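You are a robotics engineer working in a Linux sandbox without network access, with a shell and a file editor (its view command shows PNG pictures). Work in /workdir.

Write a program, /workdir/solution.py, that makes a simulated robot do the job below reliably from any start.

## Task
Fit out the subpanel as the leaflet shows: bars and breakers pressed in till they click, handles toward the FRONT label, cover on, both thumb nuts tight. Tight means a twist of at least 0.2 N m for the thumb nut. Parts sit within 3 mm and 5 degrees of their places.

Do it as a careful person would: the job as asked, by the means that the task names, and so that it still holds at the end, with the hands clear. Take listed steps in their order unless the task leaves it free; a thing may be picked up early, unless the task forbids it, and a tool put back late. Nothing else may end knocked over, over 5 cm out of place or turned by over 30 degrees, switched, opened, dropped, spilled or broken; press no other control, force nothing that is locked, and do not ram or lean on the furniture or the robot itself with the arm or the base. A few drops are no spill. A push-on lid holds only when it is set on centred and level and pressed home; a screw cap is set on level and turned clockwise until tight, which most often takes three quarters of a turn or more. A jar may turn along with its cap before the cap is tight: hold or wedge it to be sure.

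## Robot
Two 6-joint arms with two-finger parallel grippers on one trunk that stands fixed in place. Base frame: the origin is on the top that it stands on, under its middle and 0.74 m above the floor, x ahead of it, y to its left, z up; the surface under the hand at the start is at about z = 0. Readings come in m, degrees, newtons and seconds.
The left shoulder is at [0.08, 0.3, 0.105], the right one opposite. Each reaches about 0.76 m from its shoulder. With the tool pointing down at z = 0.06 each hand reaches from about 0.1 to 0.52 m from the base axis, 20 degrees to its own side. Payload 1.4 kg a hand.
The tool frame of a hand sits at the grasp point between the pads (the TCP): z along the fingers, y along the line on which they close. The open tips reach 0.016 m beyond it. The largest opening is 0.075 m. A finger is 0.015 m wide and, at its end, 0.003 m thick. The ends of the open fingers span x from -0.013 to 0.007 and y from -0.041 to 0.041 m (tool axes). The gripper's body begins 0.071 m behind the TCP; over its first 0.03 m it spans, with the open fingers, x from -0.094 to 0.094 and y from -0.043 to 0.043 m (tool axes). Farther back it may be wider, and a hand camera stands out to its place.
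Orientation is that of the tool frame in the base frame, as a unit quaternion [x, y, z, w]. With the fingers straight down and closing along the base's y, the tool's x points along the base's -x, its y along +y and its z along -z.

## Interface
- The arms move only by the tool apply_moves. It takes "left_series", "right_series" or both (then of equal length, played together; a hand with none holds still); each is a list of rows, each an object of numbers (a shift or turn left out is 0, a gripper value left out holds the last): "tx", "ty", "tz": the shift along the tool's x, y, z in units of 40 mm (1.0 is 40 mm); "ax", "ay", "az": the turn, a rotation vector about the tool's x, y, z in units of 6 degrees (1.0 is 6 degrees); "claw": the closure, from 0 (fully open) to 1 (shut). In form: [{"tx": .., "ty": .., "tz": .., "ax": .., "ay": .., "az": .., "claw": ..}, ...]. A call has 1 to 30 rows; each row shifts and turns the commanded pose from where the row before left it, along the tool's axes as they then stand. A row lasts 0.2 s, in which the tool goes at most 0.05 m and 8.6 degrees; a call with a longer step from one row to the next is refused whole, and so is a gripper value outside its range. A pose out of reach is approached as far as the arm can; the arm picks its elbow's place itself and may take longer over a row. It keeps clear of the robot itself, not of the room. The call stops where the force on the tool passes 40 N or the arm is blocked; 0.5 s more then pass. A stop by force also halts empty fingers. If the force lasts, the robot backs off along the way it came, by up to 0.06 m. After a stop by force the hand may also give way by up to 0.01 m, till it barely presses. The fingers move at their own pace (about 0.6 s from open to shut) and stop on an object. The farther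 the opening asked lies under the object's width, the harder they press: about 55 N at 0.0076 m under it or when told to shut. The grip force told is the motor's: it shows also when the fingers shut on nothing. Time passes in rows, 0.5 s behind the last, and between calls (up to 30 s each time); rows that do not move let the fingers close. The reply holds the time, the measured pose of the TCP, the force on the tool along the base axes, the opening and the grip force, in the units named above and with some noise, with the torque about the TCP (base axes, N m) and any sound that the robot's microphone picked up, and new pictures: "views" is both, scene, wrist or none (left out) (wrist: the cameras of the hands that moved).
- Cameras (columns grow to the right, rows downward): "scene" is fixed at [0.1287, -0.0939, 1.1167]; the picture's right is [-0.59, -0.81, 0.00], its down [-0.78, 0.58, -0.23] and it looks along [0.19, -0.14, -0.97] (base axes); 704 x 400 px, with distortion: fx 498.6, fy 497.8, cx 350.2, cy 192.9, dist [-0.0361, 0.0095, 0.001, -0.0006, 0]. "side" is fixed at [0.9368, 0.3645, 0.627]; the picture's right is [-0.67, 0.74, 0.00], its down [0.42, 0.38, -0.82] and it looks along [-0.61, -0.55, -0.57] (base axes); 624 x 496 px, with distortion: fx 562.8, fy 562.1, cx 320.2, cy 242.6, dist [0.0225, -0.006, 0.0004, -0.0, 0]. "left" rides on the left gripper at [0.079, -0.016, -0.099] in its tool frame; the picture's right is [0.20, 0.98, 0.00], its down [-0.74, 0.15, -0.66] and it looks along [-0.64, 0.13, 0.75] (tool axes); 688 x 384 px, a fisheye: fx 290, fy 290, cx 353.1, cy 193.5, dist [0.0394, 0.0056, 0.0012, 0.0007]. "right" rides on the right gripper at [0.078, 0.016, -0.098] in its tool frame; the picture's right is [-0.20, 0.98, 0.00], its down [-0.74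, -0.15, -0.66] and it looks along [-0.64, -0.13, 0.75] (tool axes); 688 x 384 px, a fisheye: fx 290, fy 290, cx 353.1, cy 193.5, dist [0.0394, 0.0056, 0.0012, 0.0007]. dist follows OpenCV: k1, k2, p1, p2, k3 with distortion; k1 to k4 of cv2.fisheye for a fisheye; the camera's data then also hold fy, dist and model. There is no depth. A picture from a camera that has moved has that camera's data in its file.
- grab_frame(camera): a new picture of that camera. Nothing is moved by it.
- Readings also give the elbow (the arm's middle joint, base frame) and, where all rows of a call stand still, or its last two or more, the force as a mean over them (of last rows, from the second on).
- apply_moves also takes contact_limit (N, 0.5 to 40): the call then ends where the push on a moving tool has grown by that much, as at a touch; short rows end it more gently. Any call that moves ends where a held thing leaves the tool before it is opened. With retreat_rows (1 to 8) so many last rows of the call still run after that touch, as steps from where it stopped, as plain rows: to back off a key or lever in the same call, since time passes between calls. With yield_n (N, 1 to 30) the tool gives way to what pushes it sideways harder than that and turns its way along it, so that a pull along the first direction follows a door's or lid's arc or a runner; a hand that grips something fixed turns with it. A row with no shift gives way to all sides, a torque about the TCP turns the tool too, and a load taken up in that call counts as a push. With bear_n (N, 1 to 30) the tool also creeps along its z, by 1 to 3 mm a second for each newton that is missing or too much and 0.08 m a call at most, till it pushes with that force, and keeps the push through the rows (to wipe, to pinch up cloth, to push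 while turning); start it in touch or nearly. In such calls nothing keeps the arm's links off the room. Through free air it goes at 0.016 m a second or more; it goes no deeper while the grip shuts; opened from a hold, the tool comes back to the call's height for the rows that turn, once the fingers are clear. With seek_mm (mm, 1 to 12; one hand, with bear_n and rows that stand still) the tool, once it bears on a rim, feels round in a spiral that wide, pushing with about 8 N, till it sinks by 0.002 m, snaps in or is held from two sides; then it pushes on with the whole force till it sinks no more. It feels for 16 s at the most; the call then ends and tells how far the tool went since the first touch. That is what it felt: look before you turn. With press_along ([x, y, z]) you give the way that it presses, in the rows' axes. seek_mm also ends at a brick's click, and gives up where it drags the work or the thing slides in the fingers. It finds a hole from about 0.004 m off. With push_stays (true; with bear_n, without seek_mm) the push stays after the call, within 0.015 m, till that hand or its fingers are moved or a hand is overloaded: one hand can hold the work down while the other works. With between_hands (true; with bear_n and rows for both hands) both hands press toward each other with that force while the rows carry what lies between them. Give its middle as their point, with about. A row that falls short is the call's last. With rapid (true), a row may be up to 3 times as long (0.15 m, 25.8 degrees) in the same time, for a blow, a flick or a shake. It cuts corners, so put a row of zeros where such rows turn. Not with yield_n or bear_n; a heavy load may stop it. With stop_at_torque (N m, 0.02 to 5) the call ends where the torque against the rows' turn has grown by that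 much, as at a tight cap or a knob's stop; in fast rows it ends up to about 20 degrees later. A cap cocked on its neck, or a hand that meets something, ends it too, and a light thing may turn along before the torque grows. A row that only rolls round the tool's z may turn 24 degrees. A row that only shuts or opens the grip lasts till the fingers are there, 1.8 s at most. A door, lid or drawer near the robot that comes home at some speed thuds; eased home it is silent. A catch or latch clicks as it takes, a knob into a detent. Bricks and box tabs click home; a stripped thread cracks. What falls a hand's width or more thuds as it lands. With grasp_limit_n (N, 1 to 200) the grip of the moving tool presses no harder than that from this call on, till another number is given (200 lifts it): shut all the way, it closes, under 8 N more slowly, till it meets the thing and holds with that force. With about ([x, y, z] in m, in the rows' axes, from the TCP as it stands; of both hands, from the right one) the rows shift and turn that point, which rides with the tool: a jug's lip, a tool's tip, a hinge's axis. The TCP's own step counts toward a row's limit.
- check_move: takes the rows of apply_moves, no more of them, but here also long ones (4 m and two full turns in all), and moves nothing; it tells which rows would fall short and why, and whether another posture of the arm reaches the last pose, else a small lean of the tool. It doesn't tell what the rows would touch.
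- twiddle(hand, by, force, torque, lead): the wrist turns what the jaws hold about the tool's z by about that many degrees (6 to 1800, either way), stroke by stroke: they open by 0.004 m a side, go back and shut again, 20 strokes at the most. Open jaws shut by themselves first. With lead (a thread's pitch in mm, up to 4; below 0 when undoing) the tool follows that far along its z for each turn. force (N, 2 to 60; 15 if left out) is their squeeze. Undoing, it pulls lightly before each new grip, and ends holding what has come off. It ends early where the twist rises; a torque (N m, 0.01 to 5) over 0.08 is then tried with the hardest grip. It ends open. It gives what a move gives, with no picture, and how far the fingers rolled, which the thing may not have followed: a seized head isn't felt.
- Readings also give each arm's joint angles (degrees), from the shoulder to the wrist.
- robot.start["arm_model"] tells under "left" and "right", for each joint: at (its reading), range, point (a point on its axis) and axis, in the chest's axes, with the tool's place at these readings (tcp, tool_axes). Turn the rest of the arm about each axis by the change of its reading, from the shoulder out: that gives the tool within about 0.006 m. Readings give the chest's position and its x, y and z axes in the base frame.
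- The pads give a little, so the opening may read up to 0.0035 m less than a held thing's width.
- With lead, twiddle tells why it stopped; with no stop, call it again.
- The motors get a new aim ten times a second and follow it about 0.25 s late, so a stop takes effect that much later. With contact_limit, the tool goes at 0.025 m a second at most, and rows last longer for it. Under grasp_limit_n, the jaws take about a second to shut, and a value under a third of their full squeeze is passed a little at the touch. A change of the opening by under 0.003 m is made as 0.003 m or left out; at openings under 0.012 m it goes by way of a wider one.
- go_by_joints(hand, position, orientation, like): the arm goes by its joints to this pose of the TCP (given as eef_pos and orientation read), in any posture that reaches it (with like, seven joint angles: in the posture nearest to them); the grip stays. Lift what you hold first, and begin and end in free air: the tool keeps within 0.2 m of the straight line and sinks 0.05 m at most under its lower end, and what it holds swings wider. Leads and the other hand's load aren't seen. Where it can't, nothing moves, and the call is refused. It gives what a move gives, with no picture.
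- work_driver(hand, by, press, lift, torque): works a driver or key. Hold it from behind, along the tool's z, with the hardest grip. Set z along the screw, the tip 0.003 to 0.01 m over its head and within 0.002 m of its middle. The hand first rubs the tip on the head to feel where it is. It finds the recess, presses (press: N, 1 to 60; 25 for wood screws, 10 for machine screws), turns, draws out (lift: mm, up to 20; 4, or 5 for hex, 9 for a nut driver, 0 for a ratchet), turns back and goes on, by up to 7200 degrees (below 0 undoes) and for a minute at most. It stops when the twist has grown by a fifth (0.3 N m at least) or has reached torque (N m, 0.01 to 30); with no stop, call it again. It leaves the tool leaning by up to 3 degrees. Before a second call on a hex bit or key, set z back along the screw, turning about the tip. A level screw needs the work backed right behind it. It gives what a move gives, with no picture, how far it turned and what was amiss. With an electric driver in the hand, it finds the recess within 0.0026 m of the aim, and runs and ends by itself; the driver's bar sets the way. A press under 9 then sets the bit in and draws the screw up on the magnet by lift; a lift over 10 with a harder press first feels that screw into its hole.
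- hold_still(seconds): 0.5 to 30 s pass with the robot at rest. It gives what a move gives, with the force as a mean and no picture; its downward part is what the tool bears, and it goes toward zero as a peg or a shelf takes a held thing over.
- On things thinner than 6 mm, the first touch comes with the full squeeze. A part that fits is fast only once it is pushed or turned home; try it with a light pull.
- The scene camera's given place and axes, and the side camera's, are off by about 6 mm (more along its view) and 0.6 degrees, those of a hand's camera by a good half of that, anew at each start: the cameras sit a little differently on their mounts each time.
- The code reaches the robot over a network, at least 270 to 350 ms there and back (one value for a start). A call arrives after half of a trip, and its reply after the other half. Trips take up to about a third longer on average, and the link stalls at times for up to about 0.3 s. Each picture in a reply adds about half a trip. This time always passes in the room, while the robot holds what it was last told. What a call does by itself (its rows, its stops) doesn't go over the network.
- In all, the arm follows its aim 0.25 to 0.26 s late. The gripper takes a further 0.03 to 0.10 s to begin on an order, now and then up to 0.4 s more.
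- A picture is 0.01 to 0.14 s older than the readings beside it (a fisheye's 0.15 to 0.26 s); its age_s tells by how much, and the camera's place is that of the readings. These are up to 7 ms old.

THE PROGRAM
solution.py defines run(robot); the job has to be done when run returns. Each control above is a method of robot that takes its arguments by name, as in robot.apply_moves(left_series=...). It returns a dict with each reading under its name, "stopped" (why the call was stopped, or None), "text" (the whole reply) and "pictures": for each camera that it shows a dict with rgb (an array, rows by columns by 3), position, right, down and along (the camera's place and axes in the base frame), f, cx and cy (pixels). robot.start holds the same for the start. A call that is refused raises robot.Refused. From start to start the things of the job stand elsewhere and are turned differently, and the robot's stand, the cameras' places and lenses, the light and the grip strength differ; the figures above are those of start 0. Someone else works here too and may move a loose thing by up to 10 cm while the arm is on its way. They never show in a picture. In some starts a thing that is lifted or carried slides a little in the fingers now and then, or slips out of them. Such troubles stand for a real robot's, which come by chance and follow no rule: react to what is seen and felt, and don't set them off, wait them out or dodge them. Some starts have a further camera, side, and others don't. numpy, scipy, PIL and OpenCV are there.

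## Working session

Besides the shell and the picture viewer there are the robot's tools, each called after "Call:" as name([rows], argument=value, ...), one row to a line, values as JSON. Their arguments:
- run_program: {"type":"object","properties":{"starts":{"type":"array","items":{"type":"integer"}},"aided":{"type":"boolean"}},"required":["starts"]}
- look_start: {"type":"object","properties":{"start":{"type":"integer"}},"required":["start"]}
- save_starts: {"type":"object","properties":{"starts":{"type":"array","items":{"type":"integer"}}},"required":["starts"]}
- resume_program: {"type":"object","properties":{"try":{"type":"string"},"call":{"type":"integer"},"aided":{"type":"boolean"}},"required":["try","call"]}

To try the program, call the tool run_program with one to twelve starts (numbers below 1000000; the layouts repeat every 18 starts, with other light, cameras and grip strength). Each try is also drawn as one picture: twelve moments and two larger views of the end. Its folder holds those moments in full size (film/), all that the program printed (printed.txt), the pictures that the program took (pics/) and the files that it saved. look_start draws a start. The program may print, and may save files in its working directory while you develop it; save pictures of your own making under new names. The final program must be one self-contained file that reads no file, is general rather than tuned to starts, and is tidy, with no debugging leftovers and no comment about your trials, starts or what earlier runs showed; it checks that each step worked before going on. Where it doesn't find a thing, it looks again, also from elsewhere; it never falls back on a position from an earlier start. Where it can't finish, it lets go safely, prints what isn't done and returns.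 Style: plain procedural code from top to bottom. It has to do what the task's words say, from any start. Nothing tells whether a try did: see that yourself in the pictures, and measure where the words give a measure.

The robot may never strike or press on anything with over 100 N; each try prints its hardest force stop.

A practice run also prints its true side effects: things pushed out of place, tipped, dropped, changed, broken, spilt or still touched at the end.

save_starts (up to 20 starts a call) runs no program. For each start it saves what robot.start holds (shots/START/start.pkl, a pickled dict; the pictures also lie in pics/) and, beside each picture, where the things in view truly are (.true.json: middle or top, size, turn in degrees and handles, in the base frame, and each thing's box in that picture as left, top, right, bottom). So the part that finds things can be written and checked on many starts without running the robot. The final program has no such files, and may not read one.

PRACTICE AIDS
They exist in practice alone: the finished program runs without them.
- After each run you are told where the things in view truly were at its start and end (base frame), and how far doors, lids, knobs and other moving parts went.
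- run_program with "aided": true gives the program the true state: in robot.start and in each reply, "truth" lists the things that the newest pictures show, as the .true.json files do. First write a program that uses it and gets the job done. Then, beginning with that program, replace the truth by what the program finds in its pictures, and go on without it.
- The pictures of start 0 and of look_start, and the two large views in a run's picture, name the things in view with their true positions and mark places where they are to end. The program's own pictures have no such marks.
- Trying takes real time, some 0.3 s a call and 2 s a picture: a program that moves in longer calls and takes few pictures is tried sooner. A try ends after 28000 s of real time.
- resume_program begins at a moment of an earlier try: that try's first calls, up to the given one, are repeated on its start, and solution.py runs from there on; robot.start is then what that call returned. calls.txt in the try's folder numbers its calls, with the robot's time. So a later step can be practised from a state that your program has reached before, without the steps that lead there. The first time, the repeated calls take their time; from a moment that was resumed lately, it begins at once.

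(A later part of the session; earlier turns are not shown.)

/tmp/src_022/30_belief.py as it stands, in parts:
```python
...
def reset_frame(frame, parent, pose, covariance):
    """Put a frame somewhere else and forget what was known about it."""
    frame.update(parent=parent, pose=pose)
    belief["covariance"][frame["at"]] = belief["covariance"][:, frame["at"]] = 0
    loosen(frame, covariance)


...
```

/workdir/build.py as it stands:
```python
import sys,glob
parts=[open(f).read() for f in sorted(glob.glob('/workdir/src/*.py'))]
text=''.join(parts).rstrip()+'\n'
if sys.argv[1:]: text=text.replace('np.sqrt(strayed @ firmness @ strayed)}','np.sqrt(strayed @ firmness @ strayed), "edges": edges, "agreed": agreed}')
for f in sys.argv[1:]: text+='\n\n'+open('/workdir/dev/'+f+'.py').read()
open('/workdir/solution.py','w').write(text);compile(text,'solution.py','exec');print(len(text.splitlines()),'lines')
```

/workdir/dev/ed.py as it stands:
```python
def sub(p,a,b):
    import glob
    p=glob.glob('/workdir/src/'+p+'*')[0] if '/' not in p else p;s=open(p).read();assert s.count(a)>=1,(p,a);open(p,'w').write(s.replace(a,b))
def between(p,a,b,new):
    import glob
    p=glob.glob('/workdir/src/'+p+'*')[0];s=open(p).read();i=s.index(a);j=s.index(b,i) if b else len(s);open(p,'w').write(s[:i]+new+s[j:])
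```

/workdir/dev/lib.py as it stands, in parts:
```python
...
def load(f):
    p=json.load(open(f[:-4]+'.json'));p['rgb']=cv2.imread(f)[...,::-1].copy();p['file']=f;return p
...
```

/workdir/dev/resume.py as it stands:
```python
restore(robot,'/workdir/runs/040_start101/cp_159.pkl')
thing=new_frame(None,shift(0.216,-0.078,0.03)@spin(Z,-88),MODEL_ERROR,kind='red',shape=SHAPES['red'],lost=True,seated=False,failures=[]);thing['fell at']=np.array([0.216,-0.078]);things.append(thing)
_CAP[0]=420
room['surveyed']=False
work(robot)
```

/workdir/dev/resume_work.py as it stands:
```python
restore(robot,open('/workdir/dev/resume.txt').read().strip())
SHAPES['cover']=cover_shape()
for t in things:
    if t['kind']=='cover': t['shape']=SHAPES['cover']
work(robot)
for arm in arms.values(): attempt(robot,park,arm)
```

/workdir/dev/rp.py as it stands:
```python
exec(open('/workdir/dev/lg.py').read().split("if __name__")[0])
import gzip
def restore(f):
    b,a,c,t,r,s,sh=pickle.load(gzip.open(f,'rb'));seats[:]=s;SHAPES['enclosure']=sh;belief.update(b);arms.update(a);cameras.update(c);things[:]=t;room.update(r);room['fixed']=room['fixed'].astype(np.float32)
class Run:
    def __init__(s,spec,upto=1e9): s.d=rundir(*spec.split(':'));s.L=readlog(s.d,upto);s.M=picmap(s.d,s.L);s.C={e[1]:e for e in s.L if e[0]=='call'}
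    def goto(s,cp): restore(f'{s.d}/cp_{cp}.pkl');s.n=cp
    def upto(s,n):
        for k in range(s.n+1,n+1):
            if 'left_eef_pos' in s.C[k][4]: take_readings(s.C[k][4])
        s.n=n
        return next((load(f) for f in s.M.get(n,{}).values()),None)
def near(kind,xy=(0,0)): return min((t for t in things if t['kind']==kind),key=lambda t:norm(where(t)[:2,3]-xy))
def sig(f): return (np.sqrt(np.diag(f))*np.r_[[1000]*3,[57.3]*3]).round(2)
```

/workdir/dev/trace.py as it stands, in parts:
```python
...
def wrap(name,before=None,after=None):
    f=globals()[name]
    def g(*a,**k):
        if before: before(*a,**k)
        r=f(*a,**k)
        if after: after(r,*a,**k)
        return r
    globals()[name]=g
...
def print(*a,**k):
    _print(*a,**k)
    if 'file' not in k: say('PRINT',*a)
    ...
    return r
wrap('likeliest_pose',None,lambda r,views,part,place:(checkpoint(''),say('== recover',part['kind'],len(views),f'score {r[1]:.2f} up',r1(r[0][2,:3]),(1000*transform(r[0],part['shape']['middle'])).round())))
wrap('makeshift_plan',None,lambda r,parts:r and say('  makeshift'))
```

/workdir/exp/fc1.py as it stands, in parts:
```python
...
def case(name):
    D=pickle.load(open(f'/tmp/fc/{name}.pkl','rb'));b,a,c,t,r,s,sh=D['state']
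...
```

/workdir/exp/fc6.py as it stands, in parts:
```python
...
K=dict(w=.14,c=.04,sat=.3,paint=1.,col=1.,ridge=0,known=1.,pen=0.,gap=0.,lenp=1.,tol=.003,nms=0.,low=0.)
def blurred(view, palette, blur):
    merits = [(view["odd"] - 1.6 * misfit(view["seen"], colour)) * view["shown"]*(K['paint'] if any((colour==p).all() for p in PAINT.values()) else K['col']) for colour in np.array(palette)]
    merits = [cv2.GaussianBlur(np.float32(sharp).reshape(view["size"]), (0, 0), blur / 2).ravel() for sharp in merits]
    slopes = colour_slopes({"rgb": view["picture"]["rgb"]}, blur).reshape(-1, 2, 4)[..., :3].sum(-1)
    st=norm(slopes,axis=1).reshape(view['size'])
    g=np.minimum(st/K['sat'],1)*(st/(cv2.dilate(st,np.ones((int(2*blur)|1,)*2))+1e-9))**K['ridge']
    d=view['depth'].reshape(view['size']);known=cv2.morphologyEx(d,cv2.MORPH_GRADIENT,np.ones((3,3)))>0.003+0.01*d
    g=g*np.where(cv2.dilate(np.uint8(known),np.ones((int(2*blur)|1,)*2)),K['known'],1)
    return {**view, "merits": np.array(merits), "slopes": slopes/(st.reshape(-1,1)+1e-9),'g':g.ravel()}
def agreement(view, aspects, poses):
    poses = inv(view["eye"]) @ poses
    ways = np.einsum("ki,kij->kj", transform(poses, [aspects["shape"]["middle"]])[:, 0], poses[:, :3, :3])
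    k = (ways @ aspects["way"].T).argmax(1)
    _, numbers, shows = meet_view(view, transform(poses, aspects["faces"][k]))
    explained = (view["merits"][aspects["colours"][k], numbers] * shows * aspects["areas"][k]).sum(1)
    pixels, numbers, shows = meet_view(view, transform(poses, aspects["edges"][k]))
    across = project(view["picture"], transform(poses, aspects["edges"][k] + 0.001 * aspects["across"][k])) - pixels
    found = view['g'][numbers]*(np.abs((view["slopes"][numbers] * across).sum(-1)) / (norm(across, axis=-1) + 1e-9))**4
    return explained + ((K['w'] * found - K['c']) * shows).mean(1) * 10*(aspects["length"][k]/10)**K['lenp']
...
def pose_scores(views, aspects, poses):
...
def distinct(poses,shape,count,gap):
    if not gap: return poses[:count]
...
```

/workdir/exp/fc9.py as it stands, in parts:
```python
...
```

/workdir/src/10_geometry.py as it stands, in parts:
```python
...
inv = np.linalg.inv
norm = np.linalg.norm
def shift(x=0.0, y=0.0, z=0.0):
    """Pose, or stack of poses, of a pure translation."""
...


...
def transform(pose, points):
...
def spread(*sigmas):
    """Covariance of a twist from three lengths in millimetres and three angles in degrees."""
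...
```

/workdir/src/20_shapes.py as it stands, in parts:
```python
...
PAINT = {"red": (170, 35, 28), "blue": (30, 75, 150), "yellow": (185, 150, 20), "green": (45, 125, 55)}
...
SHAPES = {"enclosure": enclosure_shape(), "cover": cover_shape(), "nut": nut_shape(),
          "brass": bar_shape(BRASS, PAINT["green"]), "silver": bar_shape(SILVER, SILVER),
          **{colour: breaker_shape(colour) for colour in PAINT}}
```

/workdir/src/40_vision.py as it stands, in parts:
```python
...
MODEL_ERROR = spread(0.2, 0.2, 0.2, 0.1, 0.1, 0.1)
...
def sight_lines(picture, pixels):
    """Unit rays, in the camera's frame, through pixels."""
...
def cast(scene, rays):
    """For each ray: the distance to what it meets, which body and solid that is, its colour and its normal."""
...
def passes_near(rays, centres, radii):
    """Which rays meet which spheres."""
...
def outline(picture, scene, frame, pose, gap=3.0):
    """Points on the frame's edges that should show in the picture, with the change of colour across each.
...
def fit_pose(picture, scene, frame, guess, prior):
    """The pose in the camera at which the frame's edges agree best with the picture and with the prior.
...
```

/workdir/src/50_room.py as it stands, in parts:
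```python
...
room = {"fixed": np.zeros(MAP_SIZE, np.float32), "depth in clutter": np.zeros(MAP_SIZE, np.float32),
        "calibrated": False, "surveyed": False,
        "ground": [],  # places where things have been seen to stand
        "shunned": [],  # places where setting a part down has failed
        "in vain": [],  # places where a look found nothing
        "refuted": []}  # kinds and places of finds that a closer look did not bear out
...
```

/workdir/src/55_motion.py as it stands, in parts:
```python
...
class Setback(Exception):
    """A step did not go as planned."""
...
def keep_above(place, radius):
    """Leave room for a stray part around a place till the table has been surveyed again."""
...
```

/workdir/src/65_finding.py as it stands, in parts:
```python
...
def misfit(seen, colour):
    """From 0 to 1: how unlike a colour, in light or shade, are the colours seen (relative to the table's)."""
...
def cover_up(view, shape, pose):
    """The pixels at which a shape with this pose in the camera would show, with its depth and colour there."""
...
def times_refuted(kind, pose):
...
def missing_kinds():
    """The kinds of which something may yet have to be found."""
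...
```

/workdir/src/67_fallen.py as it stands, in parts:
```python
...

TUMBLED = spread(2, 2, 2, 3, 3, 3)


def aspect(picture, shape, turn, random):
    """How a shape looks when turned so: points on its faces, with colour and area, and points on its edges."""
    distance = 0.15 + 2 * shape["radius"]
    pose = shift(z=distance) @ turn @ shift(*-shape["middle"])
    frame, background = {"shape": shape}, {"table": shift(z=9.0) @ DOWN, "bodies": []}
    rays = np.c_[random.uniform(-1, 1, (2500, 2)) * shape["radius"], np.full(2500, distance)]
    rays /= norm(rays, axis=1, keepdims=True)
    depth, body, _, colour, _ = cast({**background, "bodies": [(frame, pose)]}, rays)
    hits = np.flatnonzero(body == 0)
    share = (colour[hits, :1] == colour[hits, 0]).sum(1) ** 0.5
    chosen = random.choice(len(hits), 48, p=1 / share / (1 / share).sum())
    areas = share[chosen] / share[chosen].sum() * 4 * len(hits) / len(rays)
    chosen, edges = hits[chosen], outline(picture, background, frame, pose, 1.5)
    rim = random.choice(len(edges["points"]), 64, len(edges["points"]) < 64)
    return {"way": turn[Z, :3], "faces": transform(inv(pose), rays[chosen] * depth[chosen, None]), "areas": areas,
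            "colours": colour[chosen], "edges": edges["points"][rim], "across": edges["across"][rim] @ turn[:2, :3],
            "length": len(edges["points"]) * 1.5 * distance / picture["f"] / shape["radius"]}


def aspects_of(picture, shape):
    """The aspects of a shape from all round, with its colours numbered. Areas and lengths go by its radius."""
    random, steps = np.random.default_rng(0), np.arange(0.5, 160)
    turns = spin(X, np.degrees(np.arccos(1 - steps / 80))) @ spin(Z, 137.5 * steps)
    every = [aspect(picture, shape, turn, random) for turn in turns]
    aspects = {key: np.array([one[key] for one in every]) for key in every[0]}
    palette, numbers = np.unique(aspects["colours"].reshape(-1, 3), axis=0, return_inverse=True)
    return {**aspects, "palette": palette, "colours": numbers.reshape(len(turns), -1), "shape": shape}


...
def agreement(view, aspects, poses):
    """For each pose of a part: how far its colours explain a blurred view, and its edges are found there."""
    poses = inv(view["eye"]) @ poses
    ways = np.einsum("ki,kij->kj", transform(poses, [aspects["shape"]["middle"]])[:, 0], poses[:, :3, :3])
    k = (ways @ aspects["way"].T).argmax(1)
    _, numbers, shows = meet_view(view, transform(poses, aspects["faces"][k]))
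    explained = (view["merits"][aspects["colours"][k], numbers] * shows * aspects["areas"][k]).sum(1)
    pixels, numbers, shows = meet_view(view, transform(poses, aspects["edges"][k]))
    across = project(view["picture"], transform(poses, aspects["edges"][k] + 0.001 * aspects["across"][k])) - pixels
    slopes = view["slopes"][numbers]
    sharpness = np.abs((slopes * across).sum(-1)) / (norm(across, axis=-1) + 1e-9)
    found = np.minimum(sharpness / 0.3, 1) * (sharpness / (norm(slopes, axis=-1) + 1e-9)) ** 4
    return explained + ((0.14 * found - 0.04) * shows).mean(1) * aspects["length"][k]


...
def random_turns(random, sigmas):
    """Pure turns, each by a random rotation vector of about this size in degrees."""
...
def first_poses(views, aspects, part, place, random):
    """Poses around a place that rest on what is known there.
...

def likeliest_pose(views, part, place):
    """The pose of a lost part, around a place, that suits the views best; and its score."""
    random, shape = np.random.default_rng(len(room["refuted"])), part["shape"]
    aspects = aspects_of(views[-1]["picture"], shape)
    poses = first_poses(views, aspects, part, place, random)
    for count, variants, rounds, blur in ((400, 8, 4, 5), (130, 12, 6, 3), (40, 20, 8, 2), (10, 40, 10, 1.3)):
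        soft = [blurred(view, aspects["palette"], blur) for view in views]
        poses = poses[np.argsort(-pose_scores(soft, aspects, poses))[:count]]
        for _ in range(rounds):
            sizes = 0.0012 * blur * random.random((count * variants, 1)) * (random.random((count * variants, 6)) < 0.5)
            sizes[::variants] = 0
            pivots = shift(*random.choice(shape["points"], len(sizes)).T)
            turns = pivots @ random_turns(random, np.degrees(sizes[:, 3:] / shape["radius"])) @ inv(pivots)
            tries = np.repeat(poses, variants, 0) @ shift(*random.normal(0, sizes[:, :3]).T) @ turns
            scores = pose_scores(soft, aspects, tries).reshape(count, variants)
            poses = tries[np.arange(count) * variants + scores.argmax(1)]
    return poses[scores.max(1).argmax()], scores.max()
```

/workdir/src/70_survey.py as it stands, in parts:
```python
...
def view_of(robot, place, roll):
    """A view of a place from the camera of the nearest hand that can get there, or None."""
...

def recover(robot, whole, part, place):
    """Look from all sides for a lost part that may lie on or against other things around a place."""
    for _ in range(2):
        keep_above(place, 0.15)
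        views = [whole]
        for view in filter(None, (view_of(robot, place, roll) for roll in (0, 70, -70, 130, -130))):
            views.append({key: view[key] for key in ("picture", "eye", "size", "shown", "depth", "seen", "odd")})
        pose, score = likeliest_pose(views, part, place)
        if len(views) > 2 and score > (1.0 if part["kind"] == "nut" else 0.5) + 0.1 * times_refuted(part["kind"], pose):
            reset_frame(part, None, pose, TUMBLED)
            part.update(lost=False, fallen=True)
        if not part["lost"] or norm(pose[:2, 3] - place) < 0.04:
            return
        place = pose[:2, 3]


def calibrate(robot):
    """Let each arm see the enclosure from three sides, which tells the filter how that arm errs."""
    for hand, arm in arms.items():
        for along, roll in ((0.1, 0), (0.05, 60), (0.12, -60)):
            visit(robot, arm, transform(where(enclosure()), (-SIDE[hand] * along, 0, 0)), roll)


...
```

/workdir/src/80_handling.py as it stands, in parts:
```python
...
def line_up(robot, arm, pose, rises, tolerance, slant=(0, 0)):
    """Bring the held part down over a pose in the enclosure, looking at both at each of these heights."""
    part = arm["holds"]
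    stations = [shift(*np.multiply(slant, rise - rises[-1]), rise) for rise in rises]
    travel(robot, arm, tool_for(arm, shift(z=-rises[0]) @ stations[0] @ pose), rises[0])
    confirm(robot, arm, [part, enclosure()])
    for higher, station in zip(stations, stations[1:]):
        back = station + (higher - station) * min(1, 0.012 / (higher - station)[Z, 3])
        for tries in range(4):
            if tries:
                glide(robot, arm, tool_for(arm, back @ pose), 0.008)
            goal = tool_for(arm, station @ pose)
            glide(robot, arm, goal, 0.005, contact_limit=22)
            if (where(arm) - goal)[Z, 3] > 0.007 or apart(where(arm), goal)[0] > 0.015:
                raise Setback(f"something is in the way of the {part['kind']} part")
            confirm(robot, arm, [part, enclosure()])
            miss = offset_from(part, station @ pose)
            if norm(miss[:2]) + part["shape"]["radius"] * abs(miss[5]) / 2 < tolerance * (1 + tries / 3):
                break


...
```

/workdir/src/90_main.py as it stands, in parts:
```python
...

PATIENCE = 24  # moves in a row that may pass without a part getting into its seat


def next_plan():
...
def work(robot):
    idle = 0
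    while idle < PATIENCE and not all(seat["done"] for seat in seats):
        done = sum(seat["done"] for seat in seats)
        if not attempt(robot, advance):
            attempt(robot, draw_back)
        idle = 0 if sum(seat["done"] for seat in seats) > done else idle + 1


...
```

View /workdir/v/m1.png

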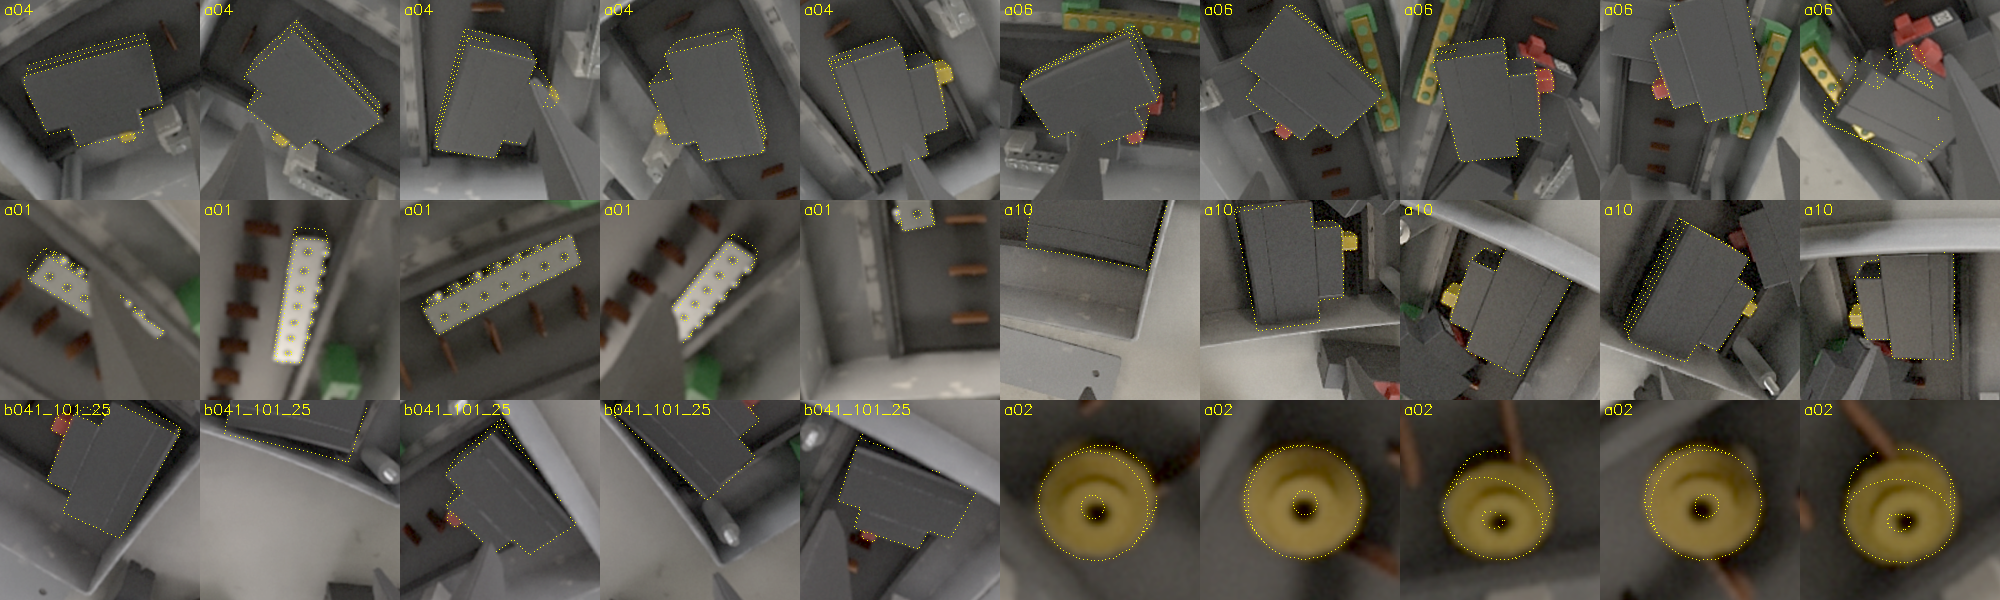

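```bash
cd /workdir && export OMP_NUM_THREADS=1; python - <<'EOF'
import pickle
R=pickle.load(open('/workdir/exp/fallen_ref.pkl','rb'));O={**pickle.load(open('/tmp/ref0.pkl','rb')),**pickle.load(open('/tmp/ref1.pkl','rb'))}
R['a02']=O['a02'][2];pickle.dump(R,open('/workdir/exp/fallen_ref.pkl','wb'))
EOF
C=b041_101_25,a10,a06,a13,a04
python exp/fc9.py $C "" "paint=3,nms=.012" "paint=3,nms=.02" "paint=6,nms=.02" > /tmp/o0.txt 2>&1 & python exp/fc9.py $C "paint=3" "paint=3,nms=.02,pen=3" "paint=3,nms=.02,pen=3,gap=.3" "paint=3,nms=.02,lenp=0" > /tmp/o1.txt 2>&1; wait; cat /tmp/o0.txt /tmp/o1.txt
```

```text
 
    b041_10 9/9 15/14 23/11 | a10 8/7 6/6 105/8 | a06 12/5 79/5 5/4 | a13 7/5 4/3 4/4 | a04 11/5 5/3 4/3
paint=3,nms=.012 
    b041_10 81/6 16/16 10/9 | a10 6/6 7/7 149/8 | a06 11/3 19/3 16/11 | a13 2/2 6/5 4/4 | a04 5/5 5/4 3/3
paint=3,nms=.02 
    b041_10 114/9 19/19 9/9 | a10 9/9 7/7 6/6 | a06 19/3 18/10 12/8 | a13 3/3 5/4 5/5 | a04 3/3 3/3 3/3
paint=6,nms=.02 
    b041_10 16/9 113/17 15/15 | a10 7/7 7/7 6/5 | a06 11/5 12/5 11/11 | a13 4/4 6/5 5/5 | a04 4/4 5/3 4/2
paint=3 
    b041_10 81/8 16/16 81/7 | a10 8/8 7/5 7/6 | a06 11/3 5/4 11/5 | a13 6/5 5/5 6/6 | a04 6/3 6/5 3/3
paint=3,nms=.02,pen=3 
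    b041_10 81/7 22/20 16/7 | a10 5/5 6/6 6/6 | a06 5/5 11/3 11/10 | a13 4/4 6/4 3/3 | a04 5/5 4/4 3/3
paint=3,nms=.02,pen=3,gap=.3 
    b041_10 81/12 15/8 81/8 | a10 9/9 6/6 9/9 | a06 13/4 5/4 5/5 | a13 5/3 4/4 3/3 | a04 6/5 6/4 5/5
paint=3,nms=.02,lenp=0 
    b041_10 16/7 8/6 15/8 | a10 7/6 6/6 6/6 | a06 12/5 3/3 11/3 | a13 3/3 3/3 3/3 | a04 5/4 5/3 6/5
```

```bash
cd /workdir && cp -r src src_bak_041 && python - <<'EOF'
exec(open('/workdir/dev/ed.py').read())
sub('67_','''"across": edges["across"][rim] @ turn[:2, :3],
            "length": len(edges["points"]) * 1.5 * distance / picture["f"] / shape["radius"]}''','''"across": edges["across"][rim] @ turn[:2, :3]}''')
sub('67_','Areas and lengths go by its radius.','Areas go by its radius.')
sub('67_','''def blurred(view, palette, blur):''','''def is_paint(colours):
    return (np.asarray(colours)[..., None, :] == list(PAINT.values())).all(-1).any(-1)


def blurred(view, palette, blur):''')
sub('67_','''    explained = (view["merits"][aspects["colours"][k], numbers] * shows * aspects["areas"][k]).sum(1)
''','''    weights = aspects["areas"][k] * (1 + 2 * is_paint(aspects["palette"]))[aspects["colours"][k]]
    explained = (view["merits"][aspects["colours"][k], numbers] * shows * weights).sum(1)
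''')
sub('67_','''    return explained + ((0.14 * found - 0.04) * shows).mean(1) * aspects["length"][k]''','''    return explained + ((1.4 * found - 0.4) * shows).mean(1)''')
between('67_','def likeliest_pose',None,'''def distinct(poses, shape):
    """The poses, less those that are much like an earlier one."""
    marks = transform(poses, shape["middle"] + shape["radius"] * np.eye(4, 3)).reshape(len(poses), -1)
    return poses[np.sort(np.unique(np.round(marks / (0.4 * shape["radius"])), axis=0, return_index=True)[1])]


def likely_poses(views, part, place):
    """Some poses of a lost part, around a place, that suit the views well; and their scores."""
    random, shape = np.random.default_rng(len(room["refuted"])), part["shape"]
    aspects = aspects_of(views[-1]["picture"], shape)
    poses = first_poses(views, aspects, part, place, random)
    for count, variants, rounds, blur in ((400, 8, 4, 5), (130, 12, 6, 3), (40, 20, 8, 2), (10, 40, 10, 1.3)):
        soft = [blurred(view, aspects["palette"], blur) for view in views]
        poses = distinct(poses[np.argsort(-pose_scores(soft, aspects, poses))], shape)[:count]
        for _ in range(rounds):
            tries = np.repeat(poses, variants, 0)
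            sizes = 0.0012 * blur * random.random((len(tries), 1)) * (random.random((len(tries), 6)) < 0.5)
            sizes[::variants] = 0
            pivots = shift(*random.choice(shape["points"], len(tries)).T)
            turns = pivots @ random_turns(random, np.degrees(sizes[:, 3:] / shape["radius"])) @ inv(pivots)
            tries = tries @ shift(*random.normal(0, sizes[:, :3]).T) @ turns
            scores = pose_scores(soft, aspects, tries).reshape(-1, variants)
            poses = tries[np.arange(len(poses)) * variants + scores.argmax(1)]
    return poses, scores.max(1)


def polished(views, part, pose):
    """Fit a pose to one view after another. Returns it, and how far its edges and its paint are found in them."""
    shape, prior, evidence = part["shape"], 2 * TUMBLED, 0.0
    views = sorted(views, key=lambda v: -len(outline(v["picture"], v["scene"], part, inv(v["eye"]) @ pose)["points"]))
    for number, view in enumerate(views[:3] + views):
        fit = fit_pose(view["picture"], view["scene"], part, inv(view["eye"]) @ pose, prior + VIEW_ERROR)
        if fit and number < 3:
            pose, prior = view["eye"] @ fit["pose"], fit["posterior"] + VIEW_ERROR
        elif fit:
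            pixels, _, colour, _ = cover_up(view, shape, fit["pose"])
            paint = (view["odd"][pixels] - misfit(view["seen"][pixels], colour)) @ is_paint(colour)
            size = shape["radius"] * view["picture"]["f"] / norm(transform(fit["pose"], shape["middle"]))
            evidence += (fit["count"] * (fit["support"] - 0.4) + 30 * paint / size) / size
    return pose, evidence / len(views)
''')
sub('67_','TUMBLED = spread(2, 2, 2, 3, 3, 3)\n','TUMBLED = spread(2, 2, 2, 3, 3, 3)\nVIEW_ERROR = spread(0.8, 0.8, 0.8, 0.4, 0.4, 0.4)\n')
EOF
python build.py hooks && cat > exp/fd1.py <<'EOF'
exec(open('/workdir/exp/fc1.py').read())
REF=pickle.load(open('/workdir/exp/fallen_ref.pkl','rb'))
def err(P,a,b):
    pts=P['shape']['points'];A,B=transform(a,pts),transform(b,pts)
    if P['kind'] in PAINT: return 1000*norm(A-B,axis=1).max()
    return 1000*norm(A[:,None]-B[None],axis=2).min(1).max()
def full(name):
    D,V,P=case(name)
    for v in V:
        h,w=v['size'];v['rays']=sight_lines(v['picture'],np.stack(np.meshgrid(np.arange(w),np.arange(h)),-1).reshape(-1,2).astype(float))
    return D,V,P
def best(V,P,place):
    poses,sc=likely_poses(V,P,place);Q=[polished(V[1:],P,p) for p in poses];k=np.argmax([q[1] for q in Q]);return Q[k][0],Q[k][1],sc[k],sc.max()
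def explain(V,P,pose):
    reset_frame(P,None,pose,MODEL_ERROR);P['lost']=False
    for v in V:
        Q=inv(v['eye'])@pose;f=fit_pose(v['picture'],v['scene'],P,Q,VIEW_ERROR);Q=f['pose'] if f else Q
        near=np.flatnonzero(passes_near(v['rays'],transform(Q,P['shape']['middle'])[None],P['shape']['radius'])[:,0])
        d,b,_,c,_=cast({**v['scene'],'bodies':[(P,Q)]},v['rays'][near]);s=(b==0)&(d<v['depth'][near]);n=near[s]
        v['depth'][n]=d[s];v['odd'][n]=misfit(v['seen'][n],c[s])*v['shown'][n];v['scene']['bodies'].append((dict(P),Q))
if sys.argv[0].endswith('fd1.py'):
  for name in list(REF)[int(sys.argv[2])::2]:
    D,V,P=full(name);t=time.time()
    if sys.argv[1]=='pos':
        pose,ev,sc,top=best(V,P,D['place']);print(name,P['kind'],'err %.0f ev %.2f sc %.2f top %.2f %.0fs'%(err(P,pose,REF[name]),ev,sc,top,time.time()-t),flush=True)
    elif name in ('a00','a03','a04','a08','a13','a14','a16','a20','b030_59_289','b030_60_611','b032_74_256','b032_78_302','b041_101_25','b037_82_634'):
        explain(V,P,REF[name]);out=[]
        for kind in ('red','yellow','silver','nut','brass'):
            q=dict(P,kind=kind,shape=SHAPES[kind],pose=shift(*D['place'],.05),lost=True);pose,ev,sc,top=best(V,q,D['place']);out.append('%s %.2f/%.2f/%.2f'%(kind,ev,sc,top))
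        print(name,*out,flush=True)
EOF
export OMP_NUM_THREADS=1; python exp/fd1.py pos 0 > /tmp/o0.txt 2>&1 & python exp/fd1.py pos 1 > /tmp/o1.txt 2>&1; wait; sort /tmp/o0.txt /tmp/o1.txt
```

```text
2640 lines
a00 brass err 1 ev 2.47 sc 1.36 top 1.38 16s
a01 silver err 5 ev 1.24 sc 0.74 top 0.82 14s
a02 nut err 7 ev 2.10 sc 2.88 top 2.95 13s
a03 red err 1 ev 8.68 sc 0.83 top 0.84 15s
a04 yellow err 0 ev 0.88 sc 0.69 top 0.81 16s
a05 red err 2 ev 2.86 sc 0.82 top 0.88 15s
a06 red err 22 ev 1.31 sc 0.39 top 0.56 17s
a07 green err 1 ev 11.39 sc 1.01 top 1.10 20s
a08 blue err 2 ev 3.79 sc 0.93 top 0.96 17s
a10 yellow err 4 ev 1.40 sc 0.84 top 0.85 14s
a11 red err 4 ev 5.16 sc 0.63 top 0.92 17s
a12 red err 2 ev 2.92 sc 0.68 top 0.69 18s
a13 blue err 5 ev 2.31 sc 0.52 top 0.66 15s
a14 yellow err 2 ev 3.49 sc 1.03 top 1.03 15s
a15 yellow err 3 ev 2.54 sc 1.38 top 1.49 17s
a16 cover err 2 ev 0.88 sc 0.63 top 0.70 22s
a17 cover err 2 ev 1.30 sc 0.52 top 0.60 19s
a18 nut err 1 ev 3.83 sc 2.85 top 2.88 13s
a20 nut err 3 ev 3.83 sc 2.88 top 2.97 14s
b030_56_755 brass err 9 ev 2.29 sc 1.23 top 1.28 14s
b030_59_245 yellow err 5 ev 10.17 sc 1.51 top 1.51 16s
b030_59_289 yellow err 4 ev 2.12 sc 0.65 top 0.83 15s
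b030_60_574 yellow err 4 ev 2.73 sc 1.82 top 1.82 16s
b030_60_611 yellow err 4 ev 3.61 sc 1.94 top 1.97 15s
b030_61_204 yellow err 2 ev 4.34 sc 0.78 top 1.12 17s
b032_72_838 cover err 1 ev 1.37 sc 0.72 top 0.73 16s
b032_74_256 yellow err 2 ev 10.65 sc 1.28 top 1.48 18s
b032_76_372 yellow err 1 ev 10.38 sc 1.66 top 1.90 15s
b032_78_302 blue err 2 ev 9.97 sc 1.39 top 1.47 17s
b037_82_634 cover err 6 ev 0.34 sc 0.22 top 0.51 16s
b041_101_25 red err 3 ev 0.70 sc 0.54 top 0.54 14s
```

```bash
cd /workdir && export OMP_NUM_THREADS=1; python exp/fd1.py neg 0 > /tmp/o0.txt 2>&1 & python exp/fd1.py neg 1 > /tmp/o1.txt 2>&1; wait; sort /tmp/o0.txt /tmp/o1.txt
```

```text
Still running in the background as job /tmp/bash_jobs.1000/8ab500ddf335 (pid 18898).
```

```bash
sort /tmp/o0.txt /tmp/o1.txt
```

```text
a00 red -0.10/0.56/0.56 yellow 0.52/0.35/0.50 silver -0.20/0.24/0.30 nut 0.36/0.29/0.36 brass 2.35/0.51/0.51
a03 red 0.46/0.10/0.15 yellow 0.17/0.07/0.08 silver 0.37/0.41/0.41 nut 0.00/0.04/0.35 brass 0.09/0.07/0.13
a04 red 0.08/0.21/0.29 yellow 0.25/0.37/0.37 silver 0.32/0.31/0.37 nut 0.00/0.01/0.14 brass 0.72/0.25/0.28
a08 red 0.12/0.16/0.27 yellow 0.63/0.24/0.24 silver 0.17/0.31/0.47 nut 0.74/0.35/0.39 brass 1.34/0.25/0.25
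a13 red 7.52/1.08/1.11 yellow -0.06/0.04/0.27 silver 0.07/0.23/0.30 nut 0.24/0.24/0.32 brass 1.12/0.44/0.54
a14 red 0.52/0.13/0.15 yellow 0.75/0.25/0.25 silver 0.82/0.38/0.40 nut 0.41/0.18/0.23 brass 0.82/0.35/0.49
a16 red 0.44/0.45/0.55 yellow 0.54/0.39/0.42 silver 0.46/0.26/0.33 nut 0.09/0.35/0.39 brass 0.22/0.31/0.37
a20 red -0.45/0.00/0.01 yellow -0.42/0.01/0.02 silver 0.38/0.33/0.33 nut 0.52/0.27/0.33 brass 0.00/0.04/0.04
b030_59_289 red 0.67/0.29/0.39 yellow 0.20/0.21/0.32 silver 0.56/0.49/0.49 nut 0.00/0.10/0.10 brass 1.36/0.34/0.44
b030_60_611 red 0.17/0.29/0.67 yellow 0.14/0.30/0.68 silver 1.20/0.56/0.61 nut 0.59/0.23/0.26 brass 0.11/0.06/0.14
b032_74_256 red 0.06/0.26/0.30 yellow 0.42/0.36/0.36 silver 0.16/0.50/0.54 nut 0.59/0.36/0.37 brass 0.93/0.39/0.42
b032_78_302 red 0.80/0.34/0.38 yellow 0.28/0.27/0.34 silver 0.02/0.35/0.39 nut 0.04/0.25/0.27 brass 0.18/0.08/0.13
b037_82_634 red 0.08/0.12/0.13 yellow -0.15/-0.06/0.01 silver 0.99/0.42/0.58 nut 0.13/0.24/0.24 brass 0.04/-0.09/0.07
b041_101_25 red 0.50/0.26/0.31 yellow 0.04/0.32/0.32 silver 0.37/0.25/0.32 nut 0.19/0.19/0.25 brass 1.08/0.27/0.27
```

```bash
cd /workdir && python - <<'EOF'
exec(open('/workdir/dev/ed.py').read())
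between('70_','def recover(','def calibrate(','''def recover(robot, whole, part, place):
    """Look from all sides for a lost part that may lie on or against other things around a place."""
    views = []
    for _ in range(2):
        keep_above(place, 0.15)
        views = [*views, *filter(None, (view_of(robot, place, roll) for roll in (0, 70, -70, 130, -130)))][-5:]
        if len(views) < 2:
            return
        pose, score = likeliest_pose(whole, views, part, place)
        if norm(pose[:2, 3] - place) < 0.04:
            break
        place = pose[:2, 3]
    needed = {"cover": 0.6, "silver": 0.9, "brass": 1.3, "nut": 1.5}.get(part["kind"], 0.75)
    if score > needed + 0.1 * times_refuted(part["kind"], pose):
        reset_frame(part, None, pose, TUMBLED)
        part.update(lost=False, fallen=True)


''')
s=open('/workdir/src/67_fallen.py').read().rstrip('\n')
s+='''


def likeliest_pose(whole, views, part, place):
    """The pose of a lost part that the scene camera's view and the near ones bear out best; and how well they do."""
    poses, scores = likely_poses([whole, *views], part, place)
    pose, evidence = max((polished(views, part, pose) for pose in poses), key=lambda result: result[1])
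    return pose, scores.max() + evidence / 2


'''
open('/workdir/src/67_fallen.py','w').write(s)
sub('80_','''                raise Setback(f"something is in the way''','''                room["surveyed"] &= not missing_kinds()
                raise Setback(f"something is in the way''')
sub('90_','''PATIENCE = 24  # moves in a row that may pass without a part getting into its seat
''','''PATIENCE = 24  # moves in a row that may pass without a part getting into its seat
LOOKS_IN_VAIN = 200  # after so many a part is taken to be gone
''')
sub('90_','while idle < PATIENCE and not all','while idle < PATIENCE and len(room["in vain"]) < LOOKS_IN_VAIN and not all')
t=open('/workdir/dev/trace.py').read()
t=t.replace("wrap('likeliest_pose',None,lambda r,views,part,place:","wrap('likeliest_pose',None,lambda r,whole,views,part,place:");open('/workdir/dev/trace.py','w').write(t)
EOF
sed -i 's/_CAP\[0\]=420/_CAP[0]=1500/' dev/resume.py; python build.py hooks trace; tail -c 300 src/65_finding.py | cat -A | tail -4; grep -n "in vain" -r src | cut -c1-150
```

```text
2719 lines
            for guess in guesses:$
                guess["score"] = rough_scores(view, guess, guess["pose"][None])[0]$
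$
$
src/65_finding.py:315:    return bool(lost) or len(room["in vain"]) > 20 or likelihood({"kind": kind, "stance": stance}) > 0
src/50_room.py:10:        "in vain": [],  # places where a look found nothing
src/70_survey.py:172:              + 0.5 * sum(norm(place - p) < 0.07 for p in room["in vain"]) for place, _, score in leads]
src/70_survey.py:195:                    room["in vain"].append(place)
src/90_main.py:77:    while idle < PATIENCE and len(room["in vain"]) < LOOKS_IN_VAIN and not all(seat["done"] for seat in seats):
```

Call:
resume_program(try="040_start101", call=283)

```text
start 101: the program ran to its end; ended at 2435 s after 596 calls; force stops 0; side effects: sub nut1 is still touched; picture: runs/042_start101/film.png
truly, at the start (base frame, m): subpanel enclosure middle [0.236, -0.282, 0.033], turned -89.0 degrees; panel cover middle [0.445, -0.29, 0.01], turned -90.0 degrees; brass ground bar middle [0.416, -0.047, 0.008], turned -97.0 degrees; silver neutral bar middle [0.393, -0.523, 0.008], turned -71.0 degrees; green double breaker middle [0.311, -0.546, 0.033], turned -90.0 degrees; red twenty amp breaker middle [0.216, -0.078, 0.033], turned -88.0 degrees; red twenty amp breaker middle [0.106, -0.508, 0.033], turned -81.0 degrees; blue fifteen amp breaker middle [0.109, -0.021, 0.033], turned -73.0 degrees; yellow twenty five amp breaker middle [0.339, -0.081, 0.033], turned -86.0 degrees; blue fifteen amp breaker middle [0.214, -0.541, 0.012], turned -88.0 degrees; blue fifteen amp breaker middle [0.229, 0.08, 0.012], turned 55.0 degrees; red twenty amp breaker middle [0.316, -0.023, 0.033], turned -109.0 degrees; yellow twenty five amp breaker middle [0.183, -0.617, 0.033], turned -90.0 degrees; red twenty amp breaker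 middle [0.39, 0.042, 0.033], turned -86.0 degrees; blue fifteen amp breaker middle [0.393, -0.632, 0.033], turned -81.0 degrees; thumb nut middle [0.469, -0.002, 0.008], turned -118.0 degrees
truly, at the end (base frame, m): subpanel enclosure middle [0.236, -0.282, 0.033], turned -89.0 degrees; panel cover middle [0.236, -0.282, 0.062], turned -89.0 degrees; brass ground bar middle [0.173, -0.253, 0.038], turned -89.0 degrees; silver neutral bar middle [0.298, -0.311, 0.038], turned -89.0 degrees; green double breaker middle [0.233, -0.155, 0.043], turned -89.0 degrees; red twenty amp breaker middle [0.237, -0.346, 0.043], turned -89.0 degrees; red twenty amp breaker middle [0.238, -0.396, 0.043], turned -90.0 degrees; blue fifteen amp breaker middle [0.238, -0.422, 0.043], turned -89.0 degrees; yellow twenty five amp breaker middle [0.235, -0.269, 0.043], turned -89.0 degrees; blue fifteen amp breaker middle [0.236, -0.295, 0.043], turned -89.0 degrees; blue fifteen amp breaker middle [0.236, -0.32, 0.043], turned -89.0 degrees; red twenty amp breaker middle [0.234, -0.193, 0.043], turned -89.0 degrees; yellow twenty five amp breaker middle [0.237, -0.371, 0.043], turned -90.0 degrees; red twenty amp breaker middle [0.234, -0.219, 0.043], turned -89.0 degrees; blue fifteen amp breaker middle [0.235, -0.244, 0.043], turned -89.0 degrees; thumb nut middle [0.469, -0.002, 0.008], turned -118.0 degrees
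Setback: the fingers did not get round the part
Setback: the fingers did not get round the part
Setback: a part has slipped out of the fingers
Setback: the arm was stopped on its way: stopped in row 8 (right hand): the force on the tool changed by as much as was asked; the commanded pose now lies on the row's line, as far along as the tool got
```

```bash
cd /workdir; python dev/tv.py 042:101 | cut -c1-190 | head -70; tail -5 runs/042_start101/trace.txt
```

```text
042_start101 |0 SURVEY 25:recover red 5 score 0.99 up [-1.0 0.0 0.0] [ 232. -152. 37.] 35:recover red 5 score 1.30 up [-1.0 0.1 0.0] [ 236. -155. 47.] 37:real 142 |37 re1R !45:fingers did no

[589]   look nut 0.92/1.3/223
[591]   twist 0.0 j6 86.5 [-0.11, -0.07, 0.03] [1.4, -0.3, 2.5] w 0.0246 [[150.4, 64.4, 58.9]]
[594]   look nut 0.91/1.6/222
[596] CAP
[596] END real 1502 cpu 176 t 2435
```

```bash
cd /workdir && head -80 runs/042_start101/trace.txt | cut -c1-170; cat dev/tv.py | head -40
```

```text
[0] == survey ['blue', 'red', 'yellow']
[1]   inspect [304. -49.] 0
[4]   inspect [  90. -594.] 0
[6]   inspect [ 178. -565.] 0
[8]   inspect [ 533. -660.] 0
[10]   inspect [216. -78.] 0
[12]   inspect [ 424. -682.] 0
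[25] == recover red 5 score 0.99 up [-1.0, 0.0, 0.0] [ 232. -152.   37.]
[35] == recover red 5 score 1.30 up [-1.0, 0.1, 0.0] [ 236. -155.   47.]
[37] surveyed, missing [] real 142
[37] == red st1 [ 227 -121] right g9/0 cost 2.4 real 142 cpu 46 t 1130
[40]   look red 0.59/4.0/811
[42]   look red 0.78/3.1/1110
[45] PRINT Setback: the fingers did not get round the part
[45] == draw back
[48] == red st1 [ 231 -123] right g13/0 cost 3.1 real 164 cpu 48 t 1157
[50]   look red 0.68/3.2/866
[52]   look red 0.77/1.4/851
[53] PRINT Setback: the fingers did not get round the part
[53] == draw back
[56] == red st1 [ 231 -123] right g32/0 cost 4.6 real 178 cpu 51 t 1173
[58]   look red 0.53/2.6/198
[60]   look red 0.66/1.6/187
[61]   down [0.8, -0.5, 0.6, 0.2, -0.1, 0.0]
[62]   width 0.0435
[64]   look red 0.50/1.2/250
[64]  goal table st1 [204 -72] in hand [0.3, -0.3, -0.5, -0.7, 0.4, 0.4]
[66]   look red 0.94/2.2/629
[72]   look red 0.66/1.0/595
[72] == red st0 [316 -18] right g1/0 cost 0.2 real 211 cpu 54 t 1210
[74]   look red 0.90/1.8/829
[76]   look red 0.86/1.6/956
[77]   down [0.9, 0.3, 1.0, -0.2, 0.2, 0.0]
[78]   width 0.0435
[80]   look red 0.87/0.6/937
[80]  goal 3 in hand [-1.1, -0.1, -0.9, 0.3, -0.2, -0.2]
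[82]   look red 0.72/1.1/830 enc 0.67/1.2/1771
[84]   look red 0.75/0.7/832 enc 0.65/1.3/1833
[84]   off [0.5, 0.1, 1.1, -0.1, 0.1, 0.3]
[86]   look red 0.71/1.1/798 enc 0.68/1.6/2153
[86]   off [0.8, -0.5, -0.8, -0.1, 0.1, -0.1]
[88]   bear [0, 0, -4] F [0.4, 0.9, 5.4] off [-0.8, 0.3, 0.1, -0.0, 0.3, -0.1]
[88]   off [-0.8, 0.3, 0.1, -0.0, 0.3, -0.1]
[89]   bear [0, 0, -1] F [1.2, 0.9, 2.3] off [-0.4, 0.1, 0.2, 0.0, 0.2, -0.1]
[93]   >> heard: snap
[96]   look red 0.85/0.5/555 enc 0.69/1.7/2096
[96]   off [0.0, 0.3, 0.2, 0.4, -0.0, -0.4]
[96] == red st0 [ 105 -507] right g0/0 cost 0.2 real 258 cpu 58 t 1254
[98]   look red 0.92/2.0/861
[100]   look red 0.91/1.9/961
[101]   down [0.5, 0.3, -0.4, -0.0, -0.2, 0.2]
[102]   width 0.0432
[104]   look red 0.86/1.2/947
[104]  goal 11 in hand [-1.6, -0.3, 0.9, 0.1, 0.6, -0.2]
[106]   look red 0.79/1.4/793 enc 0.54/1.1/1196
[108]   look red 0.80/1.0/801 enc 0.54/1.5/1255
[108]   off [-1.0, 0.5, -1.2, -0.2, 0.0, 0.1]
[110]   look red 0.77/1.0/770 enc 0.62/0.8/1457
[110]   off [-0.5, 0.1, -0.1, 0.1, -0.1, 0.1]
[112]   bear [0, 0, -4] F [0.8, -0.9, 2.5] off [0.8, 0.2, 0.0, -0.0, -0.1, -0.3]
[112]   off [0.8, 0.2, 0.0, -0.0, -0.1, -0.3]
[113]   bear [0, 0, -1] F [0.3, -0.1, 0.1] off [0.1, -0.1, 0.4, 0.1, -0.1, -0.2]
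[118]   >> heard: snap
[121]   look red 0.83/0.9/652 enc 0.55/1.4/1363
[121]   off [-0.2, 0.6, 0.4, 0.8, 0.3, -0.7]
[121] == yellow st0 [ 184 -616] right g0/0 cost 0.2 real 305 cpu 61 t 1306
[123]   look yel 0.85/0.9/865
[125]   look yel 0.79/1.4/981
[126]   down [-0.2, 0.6, -0.6, 0.1, 0.3, -0.1]
[127]   width 0.0432
[128]   >> stopped in row 5 (right hand): the held thing left the tool; the commanded pose is now the measured one
[128] LOST yellow [ 184. -616.   27.]
[128] PRINT Setback: a part has slipped out of the fingers
[128] == draw back
[131] == survey ['blue', 'red', 'yellow']
[134]   inspect [ 161. -584.] 0
[136] found yellow yellow 0 0 [ 183 -616] su 0.84 sc 0.59
[138] surveyed, missing [] real 337
[138] == yellow st0 [339 -77] right g1/0 cost 0.6 real 337 cpu 67 t 1343
[141]   look yel 0.95/1.6/842
import sys,glob,re
a=sys.argv[1].split(':')
for d in sorted(glob.glob(f'/workdir/runs/{int(a[0]):03d}_start{a[1] if len(a)>1 else "*"}')):
    L=open(d+'/trace.txt').read().splitlines()
    if len(sys.argv)>2:
        for r in sys.argv[2].split(','):
            lo,hi=map(int,r.split('-'))
            for l in L:
                m=re.match(r'\[(\d+)\]',l)
                if m and lo<=int(m[1])<=hi and not (len(sys.argv)>3 and re.search(sys.argv[3],l)): print(re.sub(r' +',' ',l.replace(', ',' ').replace('-0.0','0').replace('.0 ',' '))[:150])
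        continue
    out=[d.split('/')[-1]]
    for l in L:
        m=re.match(r'\[(\d+)\] +(.*)',l)
        if not m: out.append('\n'+l[:150]);continue
        n,t=m[1],m[2]
        if x:=re.match(r'== (\w+) st(\d) \[ *(-?\d+) +(-?\d+)\] (\w)\w+ g(\S+) cost (\S+)',t): out.append(f"|{n} {x[1][:2]}{x[2]}{x[5].upper()}{'/'+x[6].split('/')[1] if not x[6].endswith('/0') else ''}")
        elif x:=re.match(r'goal (table st)?(\d+)',t): out.append(('>t' if x[1] else '>')+x[2])
        elif t.startswith('PRINT'): out.append(f"!{n}:"+t[6:].replace('Setback: ','').replace('the ','').replace(' part','').replace(' where it should be','')[:34])
        elif t.startswith('== survey'): out.append(f'|{n} SURVEY')
        elif t.startswith('surveyed'): out.append(f"{n}:"+re.sub(r"[\[\]',]|surveyed|missing",'',t).strip())
        elif t.startswith('== recover'): out.append(f'{n}:'+re.sub(r' +',' ',t[3:].replace(', ',' ')))
        elif t.startswith('makeshift'): out.append('MAKESHIFT')
        elif t.startswith('== tighten'): out.append(f'{n}:tighten')
        elif 'heard' in t and 'snap' not in t: out.append(f'{n}:'+t[10:])
        elif t.startswith(('END','CAP','LOST')): out.append(t[:40])
    print(' '.join(out)+'\n')
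```

```bash
cd /workdir && grep -n "PRINT\|stopped" runs/042_start101/trace.txt | cut -c1-150; n=$(grep "arm was stopped" runs/042_start101/trace.txt | head -1 | sed 's/\[\([0-9]*\)\].*/\1/'); python dev/tv.py 042:101 $((n-14))-$((n+22))
```

```text
14:[45] PRINT Setback: the fingers did not get round the part
19:[53] PRINT Setback: the fingers did not get round the part
71:[128]   >> stopped in row 5 (right hand): the held thing left the tool; the commanded pose is now the measured one
73:[128] PRINT Setback: a part has slipped out of the fingers
216:[343]   >> stopped in row 8 (right hand): the force on the tool changed by as much as was asked; the commanded pose now lies on the row's line, as
217:[343] PRINT Setback: the arm was stopped on its way: stopped in row 8 (right hand): the force on the tool changed by as much as was asked; the com
[329] look yel 0.85/1.2/873
[331] look yel 0.85/1.6/986
[332] down [-0.8 -0.6 0.9 0.3 -0.1 0.0]
[333] width 0.0435
[335] look yel 0.82/0.7/999
[335] goal 10 in hand [-0.1 -0.3 -0.9 -0.1 -0.1 0.0]
[337] look yel 0.64/1.6/874 enc 0.61/1.2/1590
[339] look yel 0.70/1.3/873 enc 0.59/1.5/1688
[339] off [-1.6 -1.3 2.2 -0.9 0.2 -1.0]
[342] look yel 0.71/0.7/881 enc 0.58/1.4/1586
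[342] off [1.3 -0.4 0.2 -0.3 -0.2 0.2]
[343] >> stopped in row 8 (right hand): the force on the tool changed by as much as was asked; the commanded pose now lies on the row's line as far al
[343] PRINT Setback: the arm was stopped on its way: stopped in row 8 (right hand): the force on the tool changed by as much as was asked; the command
[343] == draw back
[346] look yel 0.68/0.3/886
[346] goal 10 in hand [0.9 -0.1 -2.2 1.2 -0.1 1.0]
[349] look yel 0.71/0.3/887 enc 0.62/0.9/1485
[351] look yel 0.73/0.5/879 enc 0.63/1.2/1676
[351] off [0.1 -0.5 -0.7 -0.2 0 -0.1]
[353] look yel 0.74/0.4/783 enc 0.66/1.1/2614
[353] off [-0.8 0.3 -1 -0.1 0.4 0]
[355] bear [0 0 -4] F [0.8 -1.5 6.6] off [-0.2 -0.9 0.9 -0.1 0 0]
[355] off [-0.2 -0.9 0.9 -0.1 0 0]
[356] bear [0 0 -1] F [0.2 -0.1 4.2] off [-0.4 -0.8 1 0 0.1 -0.1]
[361] >> heard: snap
[364] look yel 0.80/1.1/615 enc 0.71/1.5/2775
[364] off [-0.2 0.5 0.7 0.5 -0.1 -0.8]
[364] == blue st2 [242 115] right g28/0 cost 2.3 real 873 cpu 127 t 1855
```

```bash
cd /workdir && cp dev/resume_work.py dev/resume.py
python build.py hooks trace drops2
```

```text
2743 lines
```

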